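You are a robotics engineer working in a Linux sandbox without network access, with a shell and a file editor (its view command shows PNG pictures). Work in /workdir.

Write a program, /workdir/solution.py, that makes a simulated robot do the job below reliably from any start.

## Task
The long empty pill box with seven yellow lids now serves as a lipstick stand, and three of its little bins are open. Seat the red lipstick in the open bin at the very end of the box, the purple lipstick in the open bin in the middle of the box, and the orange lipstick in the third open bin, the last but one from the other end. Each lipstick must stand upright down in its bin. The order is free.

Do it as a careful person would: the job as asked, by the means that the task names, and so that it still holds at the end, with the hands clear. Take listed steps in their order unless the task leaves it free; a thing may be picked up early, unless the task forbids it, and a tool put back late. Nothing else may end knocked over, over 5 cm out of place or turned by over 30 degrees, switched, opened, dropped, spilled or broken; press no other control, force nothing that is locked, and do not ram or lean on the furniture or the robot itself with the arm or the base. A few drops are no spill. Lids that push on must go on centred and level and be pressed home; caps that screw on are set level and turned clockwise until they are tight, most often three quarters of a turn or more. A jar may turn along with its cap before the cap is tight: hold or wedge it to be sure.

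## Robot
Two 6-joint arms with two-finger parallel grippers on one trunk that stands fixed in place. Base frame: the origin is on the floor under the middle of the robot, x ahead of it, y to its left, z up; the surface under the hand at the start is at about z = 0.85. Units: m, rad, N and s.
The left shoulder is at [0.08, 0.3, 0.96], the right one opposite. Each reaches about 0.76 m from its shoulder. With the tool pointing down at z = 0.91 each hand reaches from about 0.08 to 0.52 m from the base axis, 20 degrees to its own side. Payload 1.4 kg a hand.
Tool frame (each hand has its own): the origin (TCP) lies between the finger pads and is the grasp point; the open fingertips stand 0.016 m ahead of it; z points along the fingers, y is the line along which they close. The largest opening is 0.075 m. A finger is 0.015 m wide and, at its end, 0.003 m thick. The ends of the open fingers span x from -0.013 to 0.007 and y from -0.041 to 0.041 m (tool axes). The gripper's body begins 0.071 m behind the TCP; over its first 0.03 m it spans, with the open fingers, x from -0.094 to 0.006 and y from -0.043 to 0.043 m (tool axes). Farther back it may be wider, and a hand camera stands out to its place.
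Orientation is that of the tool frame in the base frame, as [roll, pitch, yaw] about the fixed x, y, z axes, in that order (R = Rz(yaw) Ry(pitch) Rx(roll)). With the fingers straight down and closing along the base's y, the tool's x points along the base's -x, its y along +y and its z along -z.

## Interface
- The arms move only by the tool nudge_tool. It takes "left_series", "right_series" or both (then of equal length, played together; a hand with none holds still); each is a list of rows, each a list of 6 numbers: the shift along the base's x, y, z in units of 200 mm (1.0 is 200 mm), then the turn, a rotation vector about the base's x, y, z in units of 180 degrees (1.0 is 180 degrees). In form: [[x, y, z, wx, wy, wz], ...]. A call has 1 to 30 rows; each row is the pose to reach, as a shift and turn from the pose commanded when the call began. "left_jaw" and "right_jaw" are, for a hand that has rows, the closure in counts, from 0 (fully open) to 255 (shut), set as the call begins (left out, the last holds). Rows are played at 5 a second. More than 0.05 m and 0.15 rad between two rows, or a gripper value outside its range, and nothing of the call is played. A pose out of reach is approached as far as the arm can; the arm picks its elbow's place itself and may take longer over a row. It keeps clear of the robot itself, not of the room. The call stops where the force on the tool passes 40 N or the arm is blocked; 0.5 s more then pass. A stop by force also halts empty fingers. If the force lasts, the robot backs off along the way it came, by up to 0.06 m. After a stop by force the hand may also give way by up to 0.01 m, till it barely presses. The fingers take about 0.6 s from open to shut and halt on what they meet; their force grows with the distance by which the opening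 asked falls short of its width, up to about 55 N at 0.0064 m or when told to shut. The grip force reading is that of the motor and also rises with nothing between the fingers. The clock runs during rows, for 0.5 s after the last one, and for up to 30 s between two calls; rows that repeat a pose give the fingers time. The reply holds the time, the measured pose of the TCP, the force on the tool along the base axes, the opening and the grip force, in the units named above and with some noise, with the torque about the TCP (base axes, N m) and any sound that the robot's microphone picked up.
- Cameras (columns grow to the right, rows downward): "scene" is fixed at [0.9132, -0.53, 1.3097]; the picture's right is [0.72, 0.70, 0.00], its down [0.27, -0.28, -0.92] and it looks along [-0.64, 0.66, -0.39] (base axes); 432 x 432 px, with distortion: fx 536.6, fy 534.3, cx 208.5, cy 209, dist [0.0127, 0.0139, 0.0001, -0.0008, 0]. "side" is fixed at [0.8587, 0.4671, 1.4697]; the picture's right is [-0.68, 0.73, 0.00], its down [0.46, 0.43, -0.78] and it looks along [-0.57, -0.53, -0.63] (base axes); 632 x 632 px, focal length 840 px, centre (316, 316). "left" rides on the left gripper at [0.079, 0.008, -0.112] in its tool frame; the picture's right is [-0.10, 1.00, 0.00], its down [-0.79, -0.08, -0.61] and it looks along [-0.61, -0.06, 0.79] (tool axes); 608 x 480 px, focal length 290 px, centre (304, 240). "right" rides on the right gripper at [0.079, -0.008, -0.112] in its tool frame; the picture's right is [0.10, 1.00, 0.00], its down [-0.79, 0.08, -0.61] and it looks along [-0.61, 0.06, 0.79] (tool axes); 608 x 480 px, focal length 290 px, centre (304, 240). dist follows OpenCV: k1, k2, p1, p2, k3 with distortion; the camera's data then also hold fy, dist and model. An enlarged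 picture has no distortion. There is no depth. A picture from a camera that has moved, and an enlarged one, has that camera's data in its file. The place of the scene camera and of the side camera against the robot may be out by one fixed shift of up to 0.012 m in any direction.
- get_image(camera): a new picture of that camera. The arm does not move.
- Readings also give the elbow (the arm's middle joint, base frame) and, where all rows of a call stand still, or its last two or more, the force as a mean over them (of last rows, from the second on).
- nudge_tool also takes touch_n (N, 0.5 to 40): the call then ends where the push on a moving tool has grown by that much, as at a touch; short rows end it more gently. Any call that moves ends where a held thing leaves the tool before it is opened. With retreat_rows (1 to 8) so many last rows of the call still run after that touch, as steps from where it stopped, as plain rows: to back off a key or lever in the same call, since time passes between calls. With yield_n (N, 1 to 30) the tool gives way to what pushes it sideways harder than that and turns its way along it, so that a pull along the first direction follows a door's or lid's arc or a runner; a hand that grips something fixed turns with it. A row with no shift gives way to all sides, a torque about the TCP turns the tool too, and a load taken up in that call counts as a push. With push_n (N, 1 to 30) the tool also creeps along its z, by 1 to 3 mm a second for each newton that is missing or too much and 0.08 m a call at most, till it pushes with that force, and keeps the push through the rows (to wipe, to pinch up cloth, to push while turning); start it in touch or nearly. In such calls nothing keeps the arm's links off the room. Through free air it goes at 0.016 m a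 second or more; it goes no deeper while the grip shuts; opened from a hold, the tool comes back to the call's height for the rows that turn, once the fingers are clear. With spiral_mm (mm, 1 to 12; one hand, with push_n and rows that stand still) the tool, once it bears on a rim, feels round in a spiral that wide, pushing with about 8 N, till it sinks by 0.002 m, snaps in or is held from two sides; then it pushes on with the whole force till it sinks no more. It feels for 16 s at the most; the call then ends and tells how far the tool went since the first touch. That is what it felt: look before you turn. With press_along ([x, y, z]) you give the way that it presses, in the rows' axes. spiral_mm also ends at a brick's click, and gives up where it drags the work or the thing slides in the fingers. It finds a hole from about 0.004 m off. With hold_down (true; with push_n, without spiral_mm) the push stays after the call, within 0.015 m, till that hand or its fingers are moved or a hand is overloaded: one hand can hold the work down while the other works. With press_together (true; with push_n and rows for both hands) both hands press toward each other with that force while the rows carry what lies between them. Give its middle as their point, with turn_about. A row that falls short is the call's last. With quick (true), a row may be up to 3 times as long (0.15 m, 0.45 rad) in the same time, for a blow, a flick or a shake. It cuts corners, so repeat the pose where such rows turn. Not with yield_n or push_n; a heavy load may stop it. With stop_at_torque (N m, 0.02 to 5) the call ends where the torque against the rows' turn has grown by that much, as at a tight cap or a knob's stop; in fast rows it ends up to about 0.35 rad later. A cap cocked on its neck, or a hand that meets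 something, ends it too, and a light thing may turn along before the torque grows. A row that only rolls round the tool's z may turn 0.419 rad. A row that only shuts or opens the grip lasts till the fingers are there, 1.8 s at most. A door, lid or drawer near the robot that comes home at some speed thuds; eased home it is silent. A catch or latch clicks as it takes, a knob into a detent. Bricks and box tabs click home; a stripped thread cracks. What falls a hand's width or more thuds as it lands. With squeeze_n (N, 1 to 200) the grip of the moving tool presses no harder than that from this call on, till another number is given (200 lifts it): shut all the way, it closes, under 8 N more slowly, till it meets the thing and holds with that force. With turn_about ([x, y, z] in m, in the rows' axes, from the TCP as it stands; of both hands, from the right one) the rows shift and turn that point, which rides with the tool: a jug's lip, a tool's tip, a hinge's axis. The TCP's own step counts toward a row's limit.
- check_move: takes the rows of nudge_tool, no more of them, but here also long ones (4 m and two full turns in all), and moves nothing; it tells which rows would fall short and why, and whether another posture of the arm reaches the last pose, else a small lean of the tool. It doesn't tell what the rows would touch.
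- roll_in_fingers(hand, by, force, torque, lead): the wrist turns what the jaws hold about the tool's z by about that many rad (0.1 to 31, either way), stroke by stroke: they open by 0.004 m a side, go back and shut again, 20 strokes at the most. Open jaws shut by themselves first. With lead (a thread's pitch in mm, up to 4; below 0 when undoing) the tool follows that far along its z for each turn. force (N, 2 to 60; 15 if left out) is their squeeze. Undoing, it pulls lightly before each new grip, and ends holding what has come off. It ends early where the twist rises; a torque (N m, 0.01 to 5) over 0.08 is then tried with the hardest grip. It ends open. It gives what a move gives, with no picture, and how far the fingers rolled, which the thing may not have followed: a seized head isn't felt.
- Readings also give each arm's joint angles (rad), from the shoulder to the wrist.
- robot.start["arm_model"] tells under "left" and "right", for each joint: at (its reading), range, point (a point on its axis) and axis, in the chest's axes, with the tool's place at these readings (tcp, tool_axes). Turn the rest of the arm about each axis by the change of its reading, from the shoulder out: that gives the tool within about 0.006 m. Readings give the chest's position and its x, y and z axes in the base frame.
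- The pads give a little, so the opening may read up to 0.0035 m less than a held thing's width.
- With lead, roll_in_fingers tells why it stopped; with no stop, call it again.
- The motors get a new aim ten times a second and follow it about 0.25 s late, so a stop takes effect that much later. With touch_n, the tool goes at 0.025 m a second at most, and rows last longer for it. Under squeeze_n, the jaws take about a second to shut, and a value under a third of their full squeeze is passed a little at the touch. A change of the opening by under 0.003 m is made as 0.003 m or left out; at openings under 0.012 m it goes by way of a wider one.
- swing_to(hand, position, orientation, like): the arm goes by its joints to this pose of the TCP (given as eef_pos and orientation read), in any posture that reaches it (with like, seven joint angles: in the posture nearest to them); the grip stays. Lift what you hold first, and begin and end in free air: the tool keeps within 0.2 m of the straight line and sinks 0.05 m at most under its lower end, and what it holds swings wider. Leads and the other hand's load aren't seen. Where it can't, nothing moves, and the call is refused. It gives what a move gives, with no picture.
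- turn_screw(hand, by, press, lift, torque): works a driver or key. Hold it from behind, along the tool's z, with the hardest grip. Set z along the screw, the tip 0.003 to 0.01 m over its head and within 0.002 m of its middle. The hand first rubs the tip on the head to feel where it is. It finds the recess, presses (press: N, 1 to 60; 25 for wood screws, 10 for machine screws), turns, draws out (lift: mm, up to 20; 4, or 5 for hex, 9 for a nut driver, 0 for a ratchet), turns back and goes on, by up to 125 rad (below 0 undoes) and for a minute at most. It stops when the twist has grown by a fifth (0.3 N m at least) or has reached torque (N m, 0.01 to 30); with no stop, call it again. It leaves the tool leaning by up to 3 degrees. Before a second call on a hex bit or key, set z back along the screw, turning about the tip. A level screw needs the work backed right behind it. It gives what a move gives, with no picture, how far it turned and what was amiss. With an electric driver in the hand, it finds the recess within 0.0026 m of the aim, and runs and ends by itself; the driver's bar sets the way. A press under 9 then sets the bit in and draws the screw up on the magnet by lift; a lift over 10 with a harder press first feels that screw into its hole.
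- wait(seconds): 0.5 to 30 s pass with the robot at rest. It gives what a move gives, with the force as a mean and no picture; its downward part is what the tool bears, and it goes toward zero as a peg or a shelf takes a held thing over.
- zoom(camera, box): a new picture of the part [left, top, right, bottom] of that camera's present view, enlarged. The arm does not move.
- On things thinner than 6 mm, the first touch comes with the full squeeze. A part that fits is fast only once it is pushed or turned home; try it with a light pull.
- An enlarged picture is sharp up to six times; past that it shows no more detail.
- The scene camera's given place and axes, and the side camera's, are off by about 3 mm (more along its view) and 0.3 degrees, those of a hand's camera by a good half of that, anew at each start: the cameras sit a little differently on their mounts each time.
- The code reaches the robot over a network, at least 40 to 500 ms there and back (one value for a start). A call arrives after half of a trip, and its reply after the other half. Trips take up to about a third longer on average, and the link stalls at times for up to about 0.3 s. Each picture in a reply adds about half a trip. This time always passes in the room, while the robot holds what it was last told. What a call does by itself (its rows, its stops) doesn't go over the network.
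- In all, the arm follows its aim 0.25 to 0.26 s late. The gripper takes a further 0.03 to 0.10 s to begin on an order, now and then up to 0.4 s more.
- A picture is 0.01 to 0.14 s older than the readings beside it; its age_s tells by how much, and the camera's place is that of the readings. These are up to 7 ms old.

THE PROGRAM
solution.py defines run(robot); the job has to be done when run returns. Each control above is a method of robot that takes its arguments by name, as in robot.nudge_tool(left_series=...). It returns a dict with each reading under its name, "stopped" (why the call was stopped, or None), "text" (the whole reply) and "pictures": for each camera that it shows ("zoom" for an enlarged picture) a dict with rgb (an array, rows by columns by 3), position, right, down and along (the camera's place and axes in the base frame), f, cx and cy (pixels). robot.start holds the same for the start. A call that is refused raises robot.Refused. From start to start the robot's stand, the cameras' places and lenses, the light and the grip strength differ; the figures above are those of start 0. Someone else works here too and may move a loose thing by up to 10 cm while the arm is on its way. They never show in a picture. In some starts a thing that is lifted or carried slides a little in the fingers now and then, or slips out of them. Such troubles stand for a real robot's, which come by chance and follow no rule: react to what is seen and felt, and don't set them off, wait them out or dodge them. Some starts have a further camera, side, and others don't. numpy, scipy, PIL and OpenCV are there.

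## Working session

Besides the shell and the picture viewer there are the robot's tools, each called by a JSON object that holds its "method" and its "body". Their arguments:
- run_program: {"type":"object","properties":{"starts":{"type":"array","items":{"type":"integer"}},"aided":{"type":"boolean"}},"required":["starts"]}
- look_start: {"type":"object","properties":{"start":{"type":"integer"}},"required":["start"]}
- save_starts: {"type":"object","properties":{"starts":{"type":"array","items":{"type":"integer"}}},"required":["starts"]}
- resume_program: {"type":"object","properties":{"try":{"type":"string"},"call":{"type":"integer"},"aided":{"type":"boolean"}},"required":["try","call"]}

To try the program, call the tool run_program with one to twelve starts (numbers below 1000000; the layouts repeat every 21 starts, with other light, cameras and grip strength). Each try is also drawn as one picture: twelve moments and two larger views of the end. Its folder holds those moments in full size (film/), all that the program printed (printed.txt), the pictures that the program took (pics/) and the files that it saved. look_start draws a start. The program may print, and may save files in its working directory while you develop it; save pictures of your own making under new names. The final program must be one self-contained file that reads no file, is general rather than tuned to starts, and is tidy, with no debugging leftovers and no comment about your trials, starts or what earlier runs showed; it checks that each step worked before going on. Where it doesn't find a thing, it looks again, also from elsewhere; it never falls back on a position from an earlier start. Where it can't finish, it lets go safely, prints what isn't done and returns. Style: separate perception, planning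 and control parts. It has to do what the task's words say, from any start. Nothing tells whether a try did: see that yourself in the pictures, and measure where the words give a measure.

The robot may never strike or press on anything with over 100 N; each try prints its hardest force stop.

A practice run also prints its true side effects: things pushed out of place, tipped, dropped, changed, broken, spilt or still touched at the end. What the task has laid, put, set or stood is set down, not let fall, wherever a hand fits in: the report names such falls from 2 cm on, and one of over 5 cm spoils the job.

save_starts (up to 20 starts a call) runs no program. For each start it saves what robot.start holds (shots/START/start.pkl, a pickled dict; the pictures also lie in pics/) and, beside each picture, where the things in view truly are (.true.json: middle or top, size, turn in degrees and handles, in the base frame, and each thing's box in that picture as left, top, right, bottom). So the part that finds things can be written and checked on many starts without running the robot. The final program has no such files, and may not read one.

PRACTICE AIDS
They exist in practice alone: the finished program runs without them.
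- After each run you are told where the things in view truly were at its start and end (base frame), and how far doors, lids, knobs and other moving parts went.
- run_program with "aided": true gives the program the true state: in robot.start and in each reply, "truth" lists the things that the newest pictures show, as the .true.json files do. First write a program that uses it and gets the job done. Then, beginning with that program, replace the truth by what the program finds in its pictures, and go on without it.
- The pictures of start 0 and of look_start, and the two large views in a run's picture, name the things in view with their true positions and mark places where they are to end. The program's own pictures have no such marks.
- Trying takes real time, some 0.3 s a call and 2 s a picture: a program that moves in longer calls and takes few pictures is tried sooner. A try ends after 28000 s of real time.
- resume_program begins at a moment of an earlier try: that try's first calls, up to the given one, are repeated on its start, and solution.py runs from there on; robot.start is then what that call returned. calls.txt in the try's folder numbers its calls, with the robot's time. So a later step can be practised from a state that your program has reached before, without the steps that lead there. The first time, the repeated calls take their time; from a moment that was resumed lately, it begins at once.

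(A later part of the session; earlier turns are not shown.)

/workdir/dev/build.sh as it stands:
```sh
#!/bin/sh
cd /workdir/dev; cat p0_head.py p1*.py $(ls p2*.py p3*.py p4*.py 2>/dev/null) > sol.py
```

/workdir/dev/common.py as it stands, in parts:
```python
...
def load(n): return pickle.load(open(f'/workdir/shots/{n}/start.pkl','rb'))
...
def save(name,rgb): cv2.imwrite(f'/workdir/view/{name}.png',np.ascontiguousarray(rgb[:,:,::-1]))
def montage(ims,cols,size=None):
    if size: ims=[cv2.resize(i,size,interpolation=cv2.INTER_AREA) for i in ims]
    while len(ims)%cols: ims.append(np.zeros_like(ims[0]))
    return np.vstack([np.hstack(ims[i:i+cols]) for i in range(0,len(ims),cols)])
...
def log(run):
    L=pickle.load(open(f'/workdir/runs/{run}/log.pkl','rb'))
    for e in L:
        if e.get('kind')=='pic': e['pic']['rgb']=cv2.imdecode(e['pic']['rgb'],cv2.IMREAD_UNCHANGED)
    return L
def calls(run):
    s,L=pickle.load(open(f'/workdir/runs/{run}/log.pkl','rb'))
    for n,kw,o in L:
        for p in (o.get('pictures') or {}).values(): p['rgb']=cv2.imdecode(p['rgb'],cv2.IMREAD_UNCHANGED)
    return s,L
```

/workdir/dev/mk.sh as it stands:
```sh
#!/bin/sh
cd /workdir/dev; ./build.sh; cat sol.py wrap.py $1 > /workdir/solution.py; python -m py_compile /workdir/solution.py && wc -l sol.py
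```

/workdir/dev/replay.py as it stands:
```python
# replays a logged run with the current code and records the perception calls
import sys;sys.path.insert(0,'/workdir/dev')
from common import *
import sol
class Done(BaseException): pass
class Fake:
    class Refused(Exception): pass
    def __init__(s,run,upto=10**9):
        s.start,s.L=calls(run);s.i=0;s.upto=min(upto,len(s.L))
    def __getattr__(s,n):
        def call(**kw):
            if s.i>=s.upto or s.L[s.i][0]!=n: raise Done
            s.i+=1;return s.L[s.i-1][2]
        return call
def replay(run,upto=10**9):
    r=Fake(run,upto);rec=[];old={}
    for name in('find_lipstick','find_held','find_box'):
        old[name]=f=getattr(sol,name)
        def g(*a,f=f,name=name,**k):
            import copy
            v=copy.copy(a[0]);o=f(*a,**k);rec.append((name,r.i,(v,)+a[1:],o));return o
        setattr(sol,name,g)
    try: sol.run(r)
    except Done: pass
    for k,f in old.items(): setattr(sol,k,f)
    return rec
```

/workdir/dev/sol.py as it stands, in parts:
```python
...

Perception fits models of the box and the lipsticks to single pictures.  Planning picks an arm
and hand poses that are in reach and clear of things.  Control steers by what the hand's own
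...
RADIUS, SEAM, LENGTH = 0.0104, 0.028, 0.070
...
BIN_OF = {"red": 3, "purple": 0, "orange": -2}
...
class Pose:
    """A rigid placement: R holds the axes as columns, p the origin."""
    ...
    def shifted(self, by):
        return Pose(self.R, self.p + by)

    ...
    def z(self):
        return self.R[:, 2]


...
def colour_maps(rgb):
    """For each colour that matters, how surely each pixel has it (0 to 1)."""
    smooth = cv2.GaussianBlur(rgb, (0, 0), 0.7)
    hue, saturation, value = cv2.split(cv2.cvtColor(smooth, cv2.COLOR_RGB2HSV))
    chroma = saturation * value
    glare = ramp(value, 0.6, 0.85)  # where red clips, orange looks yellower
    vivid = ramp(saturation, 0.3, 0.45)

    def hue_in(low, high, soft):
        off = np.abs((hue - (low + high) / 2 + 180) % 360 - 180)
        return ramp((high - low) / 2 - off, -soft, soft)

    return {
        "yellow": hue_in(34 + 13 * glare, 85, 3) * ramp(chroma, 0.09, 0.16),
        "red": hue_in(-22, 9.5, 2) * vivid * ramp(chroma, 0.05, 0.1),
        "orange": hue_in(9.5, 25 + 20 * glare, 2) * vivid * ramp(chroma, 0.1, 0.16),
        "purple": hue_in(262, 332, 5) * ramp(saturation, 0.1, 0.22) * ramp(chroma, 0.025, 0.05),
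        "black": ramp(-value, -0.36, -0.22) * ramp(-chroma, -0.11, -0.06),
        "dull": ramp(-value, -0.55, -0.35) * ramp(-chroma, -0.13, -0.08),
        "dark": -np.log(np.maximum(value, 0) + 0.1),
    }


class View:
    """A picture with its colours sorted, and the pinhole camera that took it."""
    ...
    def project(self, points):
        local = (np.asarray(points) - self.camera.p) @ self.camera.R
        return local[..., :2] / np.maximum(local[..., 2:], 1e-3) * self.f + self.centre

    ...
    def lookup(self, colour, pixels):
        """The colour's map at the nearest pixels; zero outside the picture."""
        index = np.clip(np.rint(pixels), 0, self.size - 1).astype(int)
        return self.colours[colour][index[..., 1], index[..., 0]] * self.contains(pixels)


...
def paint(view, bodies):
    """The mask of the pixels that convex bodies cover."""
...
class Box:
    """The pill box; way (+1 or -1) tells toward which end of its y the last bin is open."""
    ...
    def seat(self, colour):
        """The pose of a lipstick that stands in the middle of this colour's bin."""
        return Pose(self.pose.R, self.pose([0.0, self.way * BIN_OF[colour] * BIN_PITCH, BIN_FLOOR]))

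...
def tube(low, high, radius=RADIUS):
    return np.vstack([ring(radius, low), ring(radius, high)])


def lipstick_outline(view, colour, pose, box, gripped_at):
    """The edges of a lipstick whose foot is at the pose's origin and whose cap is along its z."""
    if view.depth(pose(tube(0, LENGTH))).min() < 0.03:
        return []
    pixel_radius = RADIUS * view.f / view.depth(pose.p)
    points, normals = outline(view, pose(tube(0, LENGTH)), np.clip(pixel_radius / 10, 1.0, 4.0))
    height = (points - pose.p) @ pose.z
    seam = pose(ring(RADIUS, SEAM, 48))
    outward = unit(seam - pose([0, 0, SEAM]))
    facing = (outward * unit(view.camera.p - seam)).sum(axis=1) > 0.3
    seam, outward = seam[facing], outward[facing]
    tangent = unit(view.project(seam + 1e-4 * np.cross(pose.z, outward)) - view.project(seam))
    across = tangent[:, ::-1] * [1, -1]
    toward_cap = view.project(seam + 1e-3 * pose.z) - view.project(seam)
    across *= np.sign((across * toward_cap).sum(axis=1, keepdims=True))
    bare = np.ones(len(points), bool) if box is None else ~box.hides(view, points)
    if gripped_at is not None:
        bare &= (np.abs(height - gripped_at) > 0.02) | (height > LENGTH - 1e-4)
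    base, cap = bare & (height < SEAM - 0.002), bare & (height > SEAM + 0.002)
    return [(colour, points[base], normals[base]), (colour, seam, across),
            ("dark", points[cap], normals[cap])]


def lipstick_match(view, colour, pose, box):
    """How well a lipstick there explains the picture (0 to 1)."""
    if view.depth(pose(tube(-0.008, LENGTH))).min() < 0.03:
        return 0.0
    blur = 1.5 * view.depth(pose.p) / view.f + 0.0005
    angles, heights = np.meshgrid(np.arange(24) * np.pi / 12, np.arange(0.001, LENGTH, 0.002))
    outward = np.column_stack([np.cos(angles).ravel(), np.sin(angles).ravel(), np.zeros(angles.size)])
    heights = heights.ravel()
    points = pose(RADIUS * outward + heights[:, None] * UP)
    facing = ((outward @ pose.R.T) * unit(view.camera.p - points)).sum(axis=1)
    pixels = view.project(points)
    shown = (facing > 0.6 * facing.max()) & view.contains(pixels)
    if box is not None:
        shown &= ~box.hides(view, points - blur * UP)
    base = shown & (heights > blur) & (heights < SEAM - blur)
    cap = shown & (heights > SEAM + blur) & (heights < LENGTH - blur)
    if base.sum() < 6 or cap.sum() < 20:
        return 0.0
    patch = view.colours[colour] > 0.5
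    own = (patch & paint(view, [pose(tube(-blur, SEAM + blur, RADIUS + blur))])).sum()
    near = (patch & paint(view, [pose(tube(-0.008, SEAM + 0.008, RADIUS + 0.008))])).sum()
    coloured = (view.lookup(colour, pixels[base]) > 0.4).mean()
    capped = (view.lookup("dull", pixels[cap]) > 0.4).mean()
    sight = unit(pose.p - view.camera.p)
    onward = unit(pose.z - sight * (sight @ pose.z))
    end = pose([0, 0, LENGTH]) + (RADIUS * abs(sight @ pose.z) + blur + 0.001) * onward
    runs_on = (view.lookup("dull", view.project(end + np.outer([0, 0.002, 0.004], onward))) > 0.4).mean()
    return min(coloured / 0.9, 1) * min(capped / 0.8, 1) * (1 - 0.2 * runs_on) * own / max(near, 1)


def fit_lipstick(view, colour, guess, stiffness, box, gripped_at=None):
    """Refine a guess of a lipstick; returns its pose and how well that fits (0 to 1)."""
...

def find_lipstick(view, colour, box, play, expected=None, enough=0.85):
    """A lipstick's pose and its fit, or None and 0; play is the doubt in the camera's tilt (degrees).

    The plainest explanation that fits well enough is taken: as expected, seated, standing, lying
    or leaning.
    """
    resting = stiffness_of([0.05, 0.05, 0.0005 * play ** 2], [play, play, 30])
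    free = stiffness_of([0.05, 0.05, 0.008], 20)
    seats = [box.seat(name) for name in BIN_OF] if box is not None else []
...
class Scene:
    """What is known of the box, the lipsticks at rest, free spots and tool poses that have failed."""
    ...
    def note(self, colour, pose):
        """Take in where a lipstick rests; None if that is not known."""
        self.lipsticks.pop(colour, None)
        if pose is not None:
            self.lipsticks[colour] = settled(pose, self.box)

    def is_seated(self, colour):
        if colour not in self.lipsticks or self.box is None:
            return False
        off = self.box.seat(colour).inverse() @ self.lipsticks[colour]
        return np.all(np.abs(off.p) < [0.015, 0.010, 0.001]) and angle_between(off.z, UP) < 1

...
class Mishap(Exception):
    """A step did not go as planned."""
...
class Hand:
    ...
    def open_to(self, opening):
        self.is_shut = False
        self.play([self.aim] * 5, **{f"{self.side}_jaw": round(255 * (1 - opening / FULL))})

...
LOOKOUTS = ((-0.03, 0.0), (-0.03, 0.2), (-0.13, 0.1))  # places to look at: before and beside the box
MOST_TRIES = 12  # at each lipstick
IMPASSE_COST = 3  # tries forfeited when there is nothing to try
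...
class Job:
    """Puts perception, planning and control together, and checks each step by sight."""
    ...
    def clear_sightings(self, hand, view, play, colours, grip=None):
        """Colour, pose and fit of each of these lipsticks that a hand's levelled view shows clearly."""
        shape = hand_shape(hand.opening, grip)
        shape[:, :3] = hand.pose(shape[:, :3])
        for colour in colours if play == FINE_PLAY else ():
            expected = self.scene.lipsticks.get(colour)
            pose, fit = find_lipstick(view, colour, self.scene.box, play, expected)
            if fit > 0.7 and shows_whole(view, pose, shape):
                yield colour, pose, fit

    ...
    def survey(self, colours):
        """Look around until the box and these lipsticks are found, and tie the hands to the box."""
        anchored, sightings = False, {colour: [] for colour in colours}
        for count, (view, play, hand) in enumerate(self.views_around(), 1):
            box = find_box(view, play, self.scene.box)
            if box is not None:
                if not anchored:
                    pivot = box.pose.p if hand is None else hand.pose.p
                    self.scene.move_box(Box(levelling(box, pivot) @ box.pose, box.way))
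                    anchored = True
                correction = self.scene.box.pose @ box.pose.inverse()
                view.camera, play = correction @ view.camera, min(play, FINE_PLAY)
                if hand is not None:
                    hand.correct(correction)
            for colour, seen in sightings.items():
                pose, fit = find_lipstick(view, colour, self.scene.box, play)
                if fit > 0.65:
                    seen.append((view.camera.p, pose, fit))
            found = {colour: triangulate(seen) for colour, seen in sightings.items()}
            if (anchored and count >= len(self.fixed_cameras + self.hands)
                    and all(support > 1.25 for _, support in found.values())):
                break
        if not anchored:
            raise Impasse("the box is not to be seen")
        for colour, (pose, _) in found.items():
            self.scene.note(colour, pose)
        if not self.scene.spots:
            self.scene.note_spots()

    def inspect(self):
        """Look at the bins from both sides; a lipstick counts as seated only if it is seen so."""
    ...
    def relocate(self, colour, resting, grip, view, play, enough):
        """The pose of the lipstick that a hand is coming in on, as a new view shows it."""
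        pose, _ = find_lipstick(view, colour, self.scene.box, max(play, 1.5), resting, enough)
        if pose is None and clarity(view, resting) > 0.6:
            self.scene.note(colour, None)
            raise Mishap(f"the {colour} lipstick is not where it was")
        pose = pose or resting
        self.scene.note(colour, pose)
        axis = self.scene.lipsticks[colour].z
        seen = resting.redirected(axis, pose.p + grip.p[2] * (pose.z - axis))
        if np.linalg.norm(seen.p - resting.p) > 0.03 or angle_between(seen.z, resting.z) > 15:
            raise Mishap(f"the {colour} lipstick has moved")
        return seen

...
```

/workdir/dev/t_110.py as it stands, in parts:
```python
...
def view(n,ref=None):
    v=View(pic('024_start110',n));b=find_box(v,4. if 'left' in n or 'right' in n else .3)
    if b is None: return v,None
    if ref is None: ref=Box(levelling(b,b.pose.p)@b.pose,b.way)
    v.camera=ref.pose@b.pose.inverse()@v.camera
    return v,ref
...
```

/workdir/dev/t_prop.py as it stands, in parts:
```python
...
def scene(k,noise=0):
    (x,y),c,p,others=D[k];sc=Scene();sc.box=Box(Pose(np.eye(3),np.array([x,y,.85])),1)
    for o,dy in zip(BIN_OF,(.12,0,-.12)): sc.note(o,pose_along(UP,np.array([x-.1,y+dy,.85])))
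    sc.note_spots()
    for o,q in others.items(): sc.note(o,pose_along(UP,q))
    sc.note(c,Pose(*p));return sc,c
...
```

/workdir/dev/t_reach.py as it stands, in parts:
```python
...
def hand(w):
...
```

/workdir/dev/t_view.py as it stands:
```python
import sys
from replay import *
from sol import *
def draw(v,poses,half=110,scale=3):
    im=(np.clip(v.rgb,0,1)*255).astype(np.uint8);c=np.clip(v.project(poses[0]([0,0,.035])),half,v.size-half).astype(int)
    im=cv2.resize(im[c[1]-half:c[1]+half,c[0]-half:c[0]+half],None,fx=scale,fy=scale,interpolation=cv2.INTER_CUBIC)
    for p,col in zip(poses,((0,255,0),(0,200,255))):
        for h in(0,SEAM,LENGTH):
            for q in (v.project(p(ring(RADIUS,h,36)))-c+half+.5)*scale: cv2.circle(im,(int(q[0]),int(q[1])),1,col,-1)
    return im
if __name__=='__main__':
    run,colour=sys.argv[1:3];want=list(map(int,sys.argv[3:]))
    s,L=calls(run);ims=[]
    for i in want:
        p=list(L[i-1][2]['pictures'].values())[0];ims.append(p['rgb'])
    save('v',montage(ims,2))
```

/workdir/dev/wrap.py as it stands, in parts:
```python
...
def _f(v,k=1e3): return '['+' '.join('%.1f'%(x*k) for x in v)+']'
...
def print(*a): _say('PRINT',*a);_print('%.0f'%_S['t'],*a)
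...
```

```bash
cd /workdir/dev; grep -v -E "lip (red|purple)|error|nudge|relax|SURVEY|CLEAR" ../runs/027_start110/trace.txt | cut -c1-118 | head -90
```

```text
   0.0 #1   box ('[575.0 -10.0 838.7]', '[-0.0 0.0 0.1]', '0.81')
   0.0 #1   lip orange None
   0.0 #2   box ('[574.6 -0.6 841.9]', '[-0.0 0.2 -0.2]', '0.85')
   0.0 #2   lip orange ('[573.3 -86.3 869.1]', '[5.2 53.7 19.4]', '0.68')
   0.0 #3   box ('[572.2 0.2 829.6]', '[2.7 -1.4 -3.2]', '0.85')
   0.0 #3   lip orange ('[560.3 -70.4 878.4]', '[15.0 50.7 22.1]', '0.78')
   0.0 #4   box ('[587.0 4.5 874.5]', '[4.0 0.5 -2.5]', '0.87')
   0.0 #4   lip orange ('[565.2 -96.6 875.8]', '[10.7 52.9 19.4]', '0.62')
 129.3 #5   follow left to [418.7 35.9 984.4] miss [-0.2 0.8 -3.3] [0.3 0.2 0.1] op 50.3
 129.3 #6   box ('[570.7 -3.1 854.2]', '[1.4 2.2 0.4]', '0.87')
 129.3 #6   lip orange ('[603.1 -105.2 858.2]', '[13.7 51.0 22.3]', '0.72')
 129.3 #6   noted red [574.4 86.6 853.0] [-0.0 -0.0 1.0]
 129.3 #6   noted purple [575.8 -10.6 853.0] [-0.0 -0.0 1.0]
 129.3 #6   noted orange [574.3 -88.9 870.1] [0.1 0.9 0.4]
 129.3 #6 PICK orange right lean 120 th 58 az 62 at [574.3 -88.9 870.1] ax [0.1 0.9 0.4] op 0.050 sc 2.40
 136.8 #7   follow left to [410.0 290.0 1040.0] miss [-0.0 0.2 1.7] [-0.1 0.0 -0.2] op 50.3
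 142.4 #9   follow right to [537.2 -119.6 952.8] miss [3.7 -1.4 2.2] [-0.1 0.0 -0.3] op 50.2
 142.4 #10   box ('[568.7 -10.2 847.0]', '[0.2 1.2 1.2]', '0.88')
 142.4 #10   lip orange ('[572.2 -89.5 868.1]', '[-8.3 35.7 44.0]', '0.72')
 142.4 #10 PRINT Looking afresh: the orange lipstick has moved.
 144.0 #11   follow right to [533.5 -118.3 953.0] miss [1.1 -0.6 2.3] [-0.0 0.1 0.0] op 50.2
 147.6 #12   follow right to [410.0 -290.0 1040.0] miss [4.4 -1.6 0.5] [0.1 0.5 -0.2] op 50.2
 147.6 #13   box ('[575.3 -9.3 839.1]', '[-0.0 0.0 0.1]', '0.81')
 147.6 #13   lip orange None
 147.6 #14   box ('[574.5 -0.4 841.7]', '[-0.0 0.2 -0.2]', '0.86')
 147.6 #14   lip orange ('[573.6 -85.6 869.0]', '[5.1 53.7 19.3]', '0.67')
 147.6 #15   box ('[578.8 -16.6 853.7]', '[-1.1 -1.5 -0.2]', '0.86')
 147.6 #15   lip orange ('[568.7 -82.9 870.6]', '[17.8 48.9 24.0]', '0.81')
 147.6 #16   box ('[582.2 -10.2 853.8]', '[-0.2 -1.4 0.1]', '0.87')
 147.6 #16   lip orange ('[602.1 -55.2 854.3]', '[4.2 50.8 26.3]', '0.57')
 153.4 #17   follow left to [419.0 36.6 984.4] miss [-0.8 1.0 -1.1] [0.2 0.3 -0.2] op 50.3
 153.4 #18   box ('[571.8 -4.3 851.5]', '[1.0 1.4 0.2]', '0.88')
 153.4 #18   lip orange ('[596.1 -101.7 859.8]', '[17.2 50.2 21.7]', '0.75')
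 153.4 #18   noted orange [574.0 -88.3 869.9] [0.1 0.9 0.4]
 153.4 #18 PICK orange right lean 120 th 58 az 61 at [574.0 -88.3 869.9] ax [0.1 0.9 0.4] op 0.050 sc 2.39
 160.9 #19   follow left to [410.0 290.0 1040.0] miss [0.2 0.2 -3.1] [-0.1 0.7 -0.2] op 50.3
 166.3 #21   follow right to [536.6 -119.0 952.3] miss [1.9 -0.4 0.8] [0.1 0.4 -0.2] op 50.2
 166.3 #22   box ('[566.0 -9.3 849.2]', '[0.2 1.5 1.4]', '0.88')
 166.3 #22   lip orange ('[568.8 -86.4 870.5]', '[5.6 51.8 23.9]', '0.62')
 169.3 #23   follow right to [552.6 -76.6 923.5] miss [3.7 -0.0 2.5] [0.2 0.4 0.2] op 50.2
 172.2 #27   lip orange ('[570.0 -86.8 871.6]', '[6.3 51.8 23.7]', '0.71')
 174.8 #28   follow right to [572.2 -42.9 900.8] miss [3.1 -0.3 1.3] [-0.1 0.1 -0.3] op 50.2
 176.8 #31   lip orange ('[571.9 -91.0 868.1]', '[-2.8 43.0 37.7]', '0.56')
 176.8 #31 PRINT Looking afresh: the orange lipstick has moved.
 179.6 #32   follow right to [573.9 -41.7 950.0] miss [2.2 1.5 5.1] [0.1 -0.2 0.1] op 50.2
 184.8 #33   follow right to [410.0 -290.0 1040.0] miss [3.7 -0.5 -0.2] [0.0 0.4 -0.2] op 50.2
 184.8 #34   box ('[573.8 -12.4 837.1]', '[-0.0 0.1 0.1]', '0.82')
 184.8 #34   lip orange None
 184.8 #35   box ('[575.3 -1.5 843.2]', '[-0.1 0.2 -0.2]', '0.87')
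 184.8 #35   lip orange ('[567.5 -79.6 860.4]', '[-3.9 57.2 0.0]', '0.59')
 184.8 #36   box ('[580.7 -15.2 853.2]', '[-1.0 -1.7 0.4]', '0.86')
 184.8 #36   lip orange ('[559.2 -71.2 878.2]', '[14.5 49.9 24.2]', '0.78')
 184.8 #37   box ('[580.8 -9.0 853.6]', '[-0.1 -1.7 0.1]', '0.88')
 184.8 #37   lip orange ('[561.9 -95.1 880.8]', '[-28.4 18.3 46.3]', '0.72')
 190.7 #38   follow left to [417.6 33.5 984.4] miss [-0.5 1.1 0.3] [0.2 0.0 -0.1] op 50.3
 190.7 #39   box ('[571.4 -7.1 851.7]', '[0.8 1.9 -0.5]', '0.87')
 190.7 #39   lip orange ('[591.3 -103.0 860.9]', '[19.1 49.6 21.4]', '0.72')
 190.7 #39   noted orange [569.5 -92.1 869.4] [0.4 0.8 0.4]
 190.7 #39 PICK orange right lean 105 th 43 az 38 at [569.5 -92.1 869.4] ax [0.4 0.8 0.4] op 0.050 sc 2.30
 197.6 #40   follow left to [410.0 290.0 1040.0] miss [3.0 -0.1 2.1] [-0.2 -0.5 -0.2] op 50.3
 203.4 #42   follow right to [530.6 -91.3 970.9] miss [4.4 -0.1 1.8] [0.1 0.0 -0.2] op 50.2
 203.4 #43   box ('[570.1 -10.3 850.9]', '[0.6 1.0 -0.2]', '0.93')
 203.4 #43   lip orange ('[571.0 -88.3 870.1]', '[7.4 52.0 23.0]', '0.65')
 206.4 #44   follow right to [550.8 -67.2 929.5] miss [3.0 1.1 1.1] [-0.1 -0.0 0.0] op 50.2
 207.4 #46   lip orange ('[572.9 -89.8 869.7]', '[6.7 51.8 23.6]', '0.62')
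 210.0 #47   follow right to [574.5 -45.6 898.5] miss [1.5 -2.2 -4.1] [-0.6 0.5 -0.3] op 50.2
 213.2 #50   follow right to [574.5 -45.6 898.5] miss [-1.8 -0.1 -3.0] [-0.4 1.0 -0.1] op 50.2
 213.2 #51   lip orange ('[570.8 -90.7 870.6]', '[7.8 51.4 24.0]', '0.63')
 214.6 #52   follow right to [573.5 -46.7 899.7] miss [-2.2 -2.2 -1.4] [-0.5 0.9 -0.2] op 50.2
 216.6 #55   lip orange ('[570.1 -91.9 871.6]', '[7.2 51.7 23.7]', '0.61')
 220.8 #56 shut 0.0206
 223.9 #57 STOPPED stopped in row 7 (right hand): the held thing left the tool; the commanded pose is now the measured
 223.9 #57 PRINT Looking afresh: stopped in row 7 (right hand): the held thing left the tool; the commanded pose is no
 225.5 #58   follow right to [568.5 -48.7 950.0] miss [0.0 -0.8 0.3] [0.0 0.2 0.0] op 0.0
 230.7 #59   follow right to [410.0 -290.0 1040.0] miss [-1.1 -1.1 -4.7] [0.3 0.7 -0.0] op 0.0
 230.7 #60   box ('[576.3 -6.4 841.1]', '[-0.0 0.1 -0.2]', '0.82')
 230.7 #60   lip orange None
 230.7 #61   box ('[575.3 -2.6 844.3]', '[-0.1 0.2 -0.3]', '0.87')
 230.7 #61   lip orange ('[575.5 -75.0 860.4]', '[-7.9 56.8 0.0]', '0.58')
 230.7 #62   box ('[581.2 -20.2 852.7]', '[-1.3 -2.3 -0.1]', '0.85')
 230.7 #62   lip orange ('[569.7 -87.3 863.0]', '[29.6 40.5 27.6]', '0.76')
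 230.7 #63   box ('[573.4 -16.8 851.4]', '[-0.7 -0.9 -0.4]', '0.85')
 230.7 #63   lip orange None
 236.7 #64   follow left to [420.0 39.6 984.4] miss [0.3 0.0 5.1] [0.1 -0.7 -0.4] op 50.3
 236.7 #65   box ('[572.4 -0.6 853.5]', '[1.3 1.9 -0.3]', '0.87')
 236.7 #65   lip orange ('[564.3 -84.3 869.1]', '[37.2 39.7 17.8]', '0.77')
 236.7 #65   noted orange [569.8 -87.3 864.9] [0.5 0.8 0.4]
 236.7 #65 PICK orange right lean 115 th 54 az 36 at [569.8 -87.3 864.9] ax [0.5 0.8 0.4] op 0.050 sc 2.33
 244.3 #66   follow left to [410.0 290.0 1040.0] miss [1.1 -1.1 4.7] [-0.5 -0.8 -0.5] op 50.3
 249.7 #68   follow right to [523.9 -96.5 953.4] miss [-0.6 -0.9 -1.3] [-0.3 -0.2 0.5] op 49.6
```

```bash
cd /workdir/dev; cat > t_110b.py <<'E'
from common import *
from sol import *
import sol,inspect
from t_view import draw
run='027_start110';s,L=calls(run);F=pickle.load(open(f'../runs/{run}/fits.pkl','rb'))
src=inspect.getsource(lipstick_match).replace("    return min(coloured","    print('   coloured %.2f capped %.2f runs_on %.2f own %.2f'%(coloured,capped,runs_on,own/max(near,1)),end=' ')\n    return min(coloured")
exec(src.replace('def lipstick_match','def lm'))
ims=[]
for i in (10,22,31,43):
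    f=[x for x in F if x[0]==i and x[1]=='orange'][0];v=View(list(L[i-1][2]['pictures'].values())[0]);v.camera=Pose(*f[2]);b=Box(Pose(*f[5][:2]),f[5][2])
    q,fit=fit_lipstick(v,'orange',Pose(*f[3]),f[4],b);m=lm(v,'orange',q,b);print(i,q.p,q.z,'fit %.2f agree %.2f'%(fit,(fit/m)**2))
    ims.append(draw(v,[q],half=100,scale=1.5) if 0 else cv2.resize(draw(v,[q],half=100,scale=3),(300,300),interpolation=cv2.INTER_AREA))
    v.rgb=np.dstack([v.colours[k] for k in('orange','red','dull')]).astype(np.float32);ims.append(cv2.resize(draw(v,[q],half=100,scale=3),(300,300),interpolation=cv2.INTER_AREA))
save('v',montage(ims,4))
E
python t_110b.py
```

```text
   coloured 1.00 capped 1.00 runs_on 1.00 own 1.00 10 [ 0.5709 -0.0874  0.8706] [0.1056 0.9079 0.4057] fit 0.62 agree 0.61
   coloured 1.00 capped 1.00 runs_on 1.00 own 1.00 22 [ 0.5688 -0.0864  0.8705] [0.0974 0.9035 0.4174] fit 0.62 agree 0.60
   coloured 0.89 capped 0.90 runs_on 1.00 own 0.99 31 [ 0.5698 -0.1037  0.8733] [0.0009 0.9035 0.4285] fit 0.41 agree 0.26
   coloured 1.00 capped 1.00 runs_on 1.00 own 1.00 43 [ 0.571  -0.0883  0.8701] [0.1295 0.9067 0.4015] fit 0.65 agree 0.66
```

View /workdir/view/v.png

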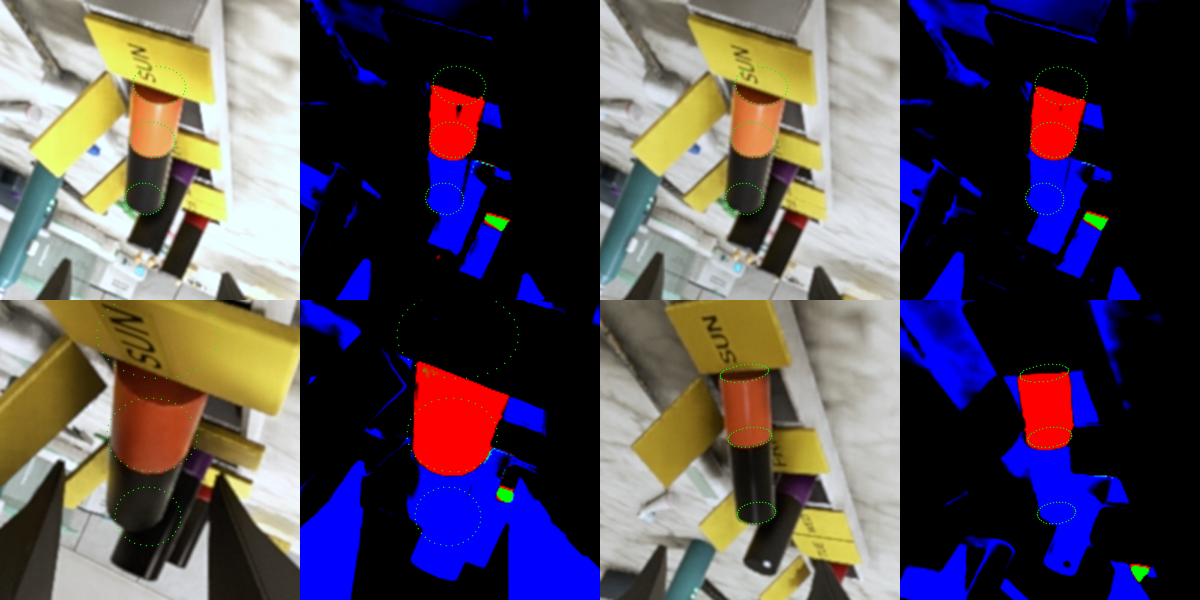

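```bash
cd /workdir/dev; python - <<'E'
def sub(f,*pairs):
    s=open(f).read()
    for a,b in pairs:
        assert s.count(a)==1,(f,a,s.count(a))
        s=s.replace(a,b)
    open(f,'w').write(s)
sub('p1_percept.py',('''        "dark": -np.log(np.maximum(value, 0) + 0.1),
''','''        "dark": -np.log(np.maximum(value, 0) + 0.1),
        "other cap": np.zeros(value.shape, bool),  # filled in by the scene, which knows where they are
'''))
sub('p1_percept_b.py',
('''    base, cap = bare & (height < SEAM - 0.002), bare & (height > SEAM + 0.002)
''','''    base = bare & (height < SEAM - 0.002)
    cap = bare & (height > SEAM + 0.002) & ~view.lookup("other cap", view.project(points))
'''),
('''    runs_on = (view.lookup("dull", view.project(end + np.outer([0, 0.002, 0.004], onward))) > 0.4).mean()
''','''    beyond = view.project(end + np.outer([0, 0.002, 0.004], onward))
    runs_on = ((view.lookup("dull", beyond) > 0.4) & ~view.lookup("other cap", beyond)).mean()
'''),
('''    def is_seated(self, colour):
''','''    def find(self, view, colour, play, expected=None, enough=0.85):
        """A lipstick's pose in a view and its fit, allowing for its cap to merge with the others'."""
        caps = [pose(tube(SEAM - 0.005, LENGTH + 0.002, RADIUS + 0.002))
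                for other, pose in self.lipsticks.items() if other != colour]
        view.colours["other cap"] = paint(view, caps)
        return find_lipstick(view, colour, self.box, play, expected, enough)

    def is_seated(self, colour):
'''),
('def find_lipstick(view, colour, box, play, expected=None, enough=0.85):','def find_lipstick(view, colour, box, play, expected, enough):'))
sub('p4_task.py',
('''            expected = self.scene.lipsticks.get(colour)
            pose, fit = find_lipstick(view, colour, self.scene.box, play, expected)
''','''            pose, fit = self.scene.find(view, colour, play, self.scene.lipsticks.get(colour))
'''),
('pose, fit = find_lipstick(view, colour, self.scene.box, play)','pose, fit = self.scene.find(view, colour, play)'),
('pose, _ = find_lipstick(view, colour, self.scene.box, max(play, 1.5), resting, enough)','pose, _ = self.scene.find(view, colour, max(play, 1.5), resting, enough)'),
('pose, fit = find_lipstick(view, colour, self.scene.box, play, expected)','pose, fit = self.scene.find(view, colour, play, expected)'),
('MOST_TRIES = 12','MOST_TRIES = 16'))
E
./build.sh; awk 'length>105' sol.py; cat > t_110c.py <<'E'
from common import *
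from sol import *
run='027_start110';s,L=calls(run);F=pickle.load(open(f'../runs/{run}/fits.pkl','rb'))
for i in (1,2,3,4,6,14,15,16,18,35,36,37,39,10,22,27,31,43,46,51,55):
    fs=[x for x in F if x[0]==i and x[1]=='orange']
    if not fs: continue
    f=fs[0];v=View(list(L[i-1][2]['pictures'].values())[0]);v.camera=Pose(*f[2]);b=Box(Pose(*f[5][:2]),f[5][2])
    out=[]
    for others in (0,1):
        sc=Scene();sc.box=b
        if others: sc.note('purple',b.seat('purple').shifted([.001,0,0]));sc.note('red',b.seat('red'))
        near=i in(10,22,27,31,43,46,51,55)
        q,fit=sc.find(v,'orange',1.5 if near else .8 if 'left' in L[i-1][1]['camera'] or 'right' in L[i-1][1]['camera'] else .3,Pose(*f[3]) if near else None,.85 if i in(10,22,43) or not near else .6)
        out.append('None' if q is None else '%s %s %.2f'%(((q.p-b.pose.p)*1e3).round(),q.z.round(2),fit))
    print(i,L[i-1][1]['camera'][:4],' | '.join(out))
print('true [0 -77 21] [.12 .9 .42]')
E
python t_110c.py
```

```text
1 scen None | None
2 side [ -2. -76.  19.] [0.09 0.94 0.34] 0.68 | [ -1. -77.  20.] [0.08 0.94 0.32] 0.93
3 left [-15. -60.  28.] [0.26 0.88 0.39] 0.78 | [  8. -94.  14.] [0.16 0.9  0.4 ] 0.93
4 righ [-10. -87.  26.] [0.19 0.92 0.34] 0.62 | [ 30. -44.   3.] [-0.17  0.74  0.65] 0.77
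6 left [ 28. -95.   8.] [0.24 0.89 0.39] 0.72 | [ 12. -84.  16.] [0.13 0.9  0.41] 0.93
14 side [ -2. -76.  19.] [0.09 0.94 0.34] 0.67 | [  1. -80.  24.] [0.16 0.87 0.47] 0.93
15 left [ -7. -74.  21.] [0.31 0.85 0.42] 0.81 | [ 10. -95.  14.] [0.15 0.91 0.39] 0.93
16 righ [ 27. -46.   4.] [0.07 0.89 0.46] 0.57 | [ 28. -45.   4.] [-0.22  0.69  0.69] 0.84
18 left [ 21. -92.  10.] [0.3  0.88 0.38] 0.75 | [  6. -82.  17.] [0.21 0.89 0.4 ] 0.95
35 side [ -6. -67.  10.] [-0.07  1.    0.  ] 0.59 | [  3. -83.  28.] [0.14 0.88 0.45] 0.90
36 left [-15. -59.  28.] [0.25 0.87 0.42] 0.78 | [  9. -95.  14.] [0.16 0.9  0.4 ] 0.93
37 righ [-12. -83.  31.] [-0.49  0.32  0.81] 0.72 | [-10. -86.  26.] [0.17 0.92 0.36] 0.82
39 left [ 17. -91.  11.] [0.33 0.87 0.37] 0.72 | [  7. -82.  16.] [0.19 0.89 0.41] 0.93
10 righ [  1. -79.  18.] [-0.14  0.62  0.77] 0.72 | [ -0. -78.  21.] [0.1  0.91 0.41] 0.91
22 righ [  0. -77.  20.] [0.1  0.9  0.42] 0.62 | [  0. -77.  20.] [0.1  0.9  0.42] 0.91
27 righ [  1. -77.  22.] [0.11 0.9  0.41] 0.71 | [  1. -77.  22.] [0.11 0.9  0.41] 1.00
31 righ [  3. -81.  18.] [-0.05  0.75  0.66] 0.56 | [  2. -79.  23.] [0.11 0.9  0.41] 1.00
43 righ [ -1. -77.  20.] [0.13 0.91 0.4 ] 0.65 | [ -1. -77.  20.] [0.13 0.91 0.4 ] 0.89
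46 righ [  1. -78.  20.] [0.12 0.9  0.41] 0.62 | [ -1. -81.  21.] [0.12 0.9  0.41] 0.89
51 righ [ -1. -79.  21.] [0.14 0.9  0.42] 0.63 | [ -1. -80.  21.] [0.12 0.9  0.42] 0.91
55 righ [ -2. -80.  22.] [0.13 0.9  0.41] 0.61 | [ -2. -80.  22.] [0.12 0.9  0.42] 0.88
true [0 -77 21] [.12 .9 .42]
```

```bash
cd /workdir/dev; python - <<'E'
s=open('p1_percept_b.py').read()
a='''    cap = shown & (heights > SEAM + blur) & (heights < LENGTH - blur)
'''
assert a in s
s=s.replace(a,'''    cap = shown & (heights > SEAM + blur) & (heights < LENGTH - blur) & ~view.lookup("other cap", pixels)
''')
open('p1_percept_b.py','w').write(s)
E
./build.sh; awk 'length>105' sol.py; python t_110c.py | cut -d'|' -f2 | tr '\n' ';' | cut -c1-1100; echo
cat > t_reg.py <<'E'
"""replay recorded runs' lipstick finds, with and without the mask of other caps"""
import sys,importlib
from common import *
from multiprocessing import Pool
import sol
from sol import *
class Done(Exception): pass
def go(run):
    s,L=calls(run);out=[];pos=[0]
    class Robot:
        start=s
        class Refused(Exception): pass
        def __getattr__(self,n):
            def call(**kw):
                if pos[0]>=len(L) or L[pos[0]][0]!=n or set(kw)!=set(L[pos[0]][1]): raise Done
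                pos[0]+=1;return L[pos[0]-1][2]
            return call
    def find(sc,view,colour,play,expected=None,enough=.85):
        new=orig(sc,view,colour,play,expected,enough);view.colours['other cap']=np.zeros_like(view.colours['other cap'])
        old=find_lipstick(view,colour,sc.box,play,expected,enough)
        out.append((run,pos[0],colour,old,new));return old
    orig=Scene.find;Scene.find=find;sol.print=lambda *a:None
    try: sol.run(Robot())
    except Done: pass
    Scene.find=orig
    return [(r,i,c,*[(None,0) if p is None else (np.r_[p.p*1e3,p.z*10].round(),round(float(f),2)) for p,f in(o,n)]) for r,i,c,o,n in out],pos[0],len(L)
if __name__=='__main__':
    for res,n,N in Pool(2).map(go,sys.argv[1:],1):
        print(res[0][0],len(res),'finds; replayed',n,'of',N)
        for r,i,c,o,w in res:
            if max(o[1],w[1])>.65 and((o[0] is None)!=(w[0] is None) or np.abs(o[0]-w[0]).max()>3 or w[1]<o[1]-.08): print('  ',i,c,*o,'->',*w)
E
time python t_reg.py 020_start69 020_start70 020_start72 020_start73 020_start75 020_start77 020_start79 020_start80 025_start110
```

```text
 None; [ -1. -77.  20.] [0.08 0.94 0.32] 0.93; [  8. -94.  14.] [0.16 0.9  0.4 ] 0.93; [ 30. -44.   3.] [-0.17  0.74  0.65] 0.77; [ 12. -84.  16.] [0.13 0.9  0.41] 0.93; [  1. -80.  24.] [0.16 0.87 0.47] 0.93; [ 10. -95.  14.] [0.15 0.91 0.39] 0.93; [ 28. -45.   4.] [-0.22  0.69  0.69] 0.84; [  6. -82.  17.] [0.21 0.89 0.4 ] 0.95; [  3. -83.  28.] [0.14 0.88 0.45] 0.90; [  9. -95.  14.] [0.16 0.9  0.4 ] 0.93; [-10. -86.  26.] [0.17 0.92 0.36] 0.82; [  7. -82.  16.] [0.19 0.89 0.41] 0.93; [ -0. -78.  21.] [0.1  0.91 0.41] 0.91; [  0. -77.  20.] [0.1  0.9  0.42] 0.91; [  1. -77.  22.] [0.11 0.9  0.41] 1.00; [  2. -79.  23.] [0.11 0.9  0.41] 1.00; [ -1. -77.  20.] [0.13 0.91 0.4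 ] 0.89; [ -1. -81.  21.] [0.12 0.9  0.41] 0.89; [ -1. -80.  21.] [0.12 0.9  0.42] 0.91; [ -2. -80.  22.] [0.12 0.9  0.42] 0.88;true [0 -77 21] [.12 .9 .42];

020_start69 38 finds; replayed 89 of 89
020_start70 36 finds; replayed 79 of 79
020_start72 36 finds; replayed 77 of 77
020_start73 47 finds; replayed 128 of 128
020_start75 36 finds; replayed 84 of 84
020_start77 36 finds; replayed 75 of 75
020_start79 41 finds; replayed 103 of 103
020_start80 37 finds; replayed 83 of 83
025_start110 47 finds; replayed 76 of 76
real	0m57.729s
user	1m41.749s
sys	0m1.049s
```

```bash
cd /workdir/dev; cp sol.py sol_v17.py; cat > x_drop2.py <<'E'

_tr=Job.travel;_left={};_pd=Job.put_down;_cur=[None]
def _p(s,hand,colour,grip):
    _cur[0]=colour;return _pd(s,hand,colour,grip)
Job.put_down=_p
def _t(s,hand,goal,grip=None):
    if not _left:
        _left['rng']=np.random.default_rng(int(s.robot.start['pictures']['scene']['rgb'].sum()));_left.update(dict.fromkeys(BIN_OF,1))
    if grip is not None and _left[_cur[0]]:
        _left[_cur[0]]=0;r=_left['rng'];off=np.array([r.uniform(-.028,.004),r.choice([-1,1])*r.uniform(.004,.016),0])
        _tr(s,hand,goal.shifted(off),grip);print('DROP',_cur[0],_f(off));hand.open_to(.04)
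        raise Mishap('dropped')
    _tr(s,hand,goal,grip)
Job.travel=_t
E
./mk.sh x_drop2.py
```

```text
1399 sol.py
```

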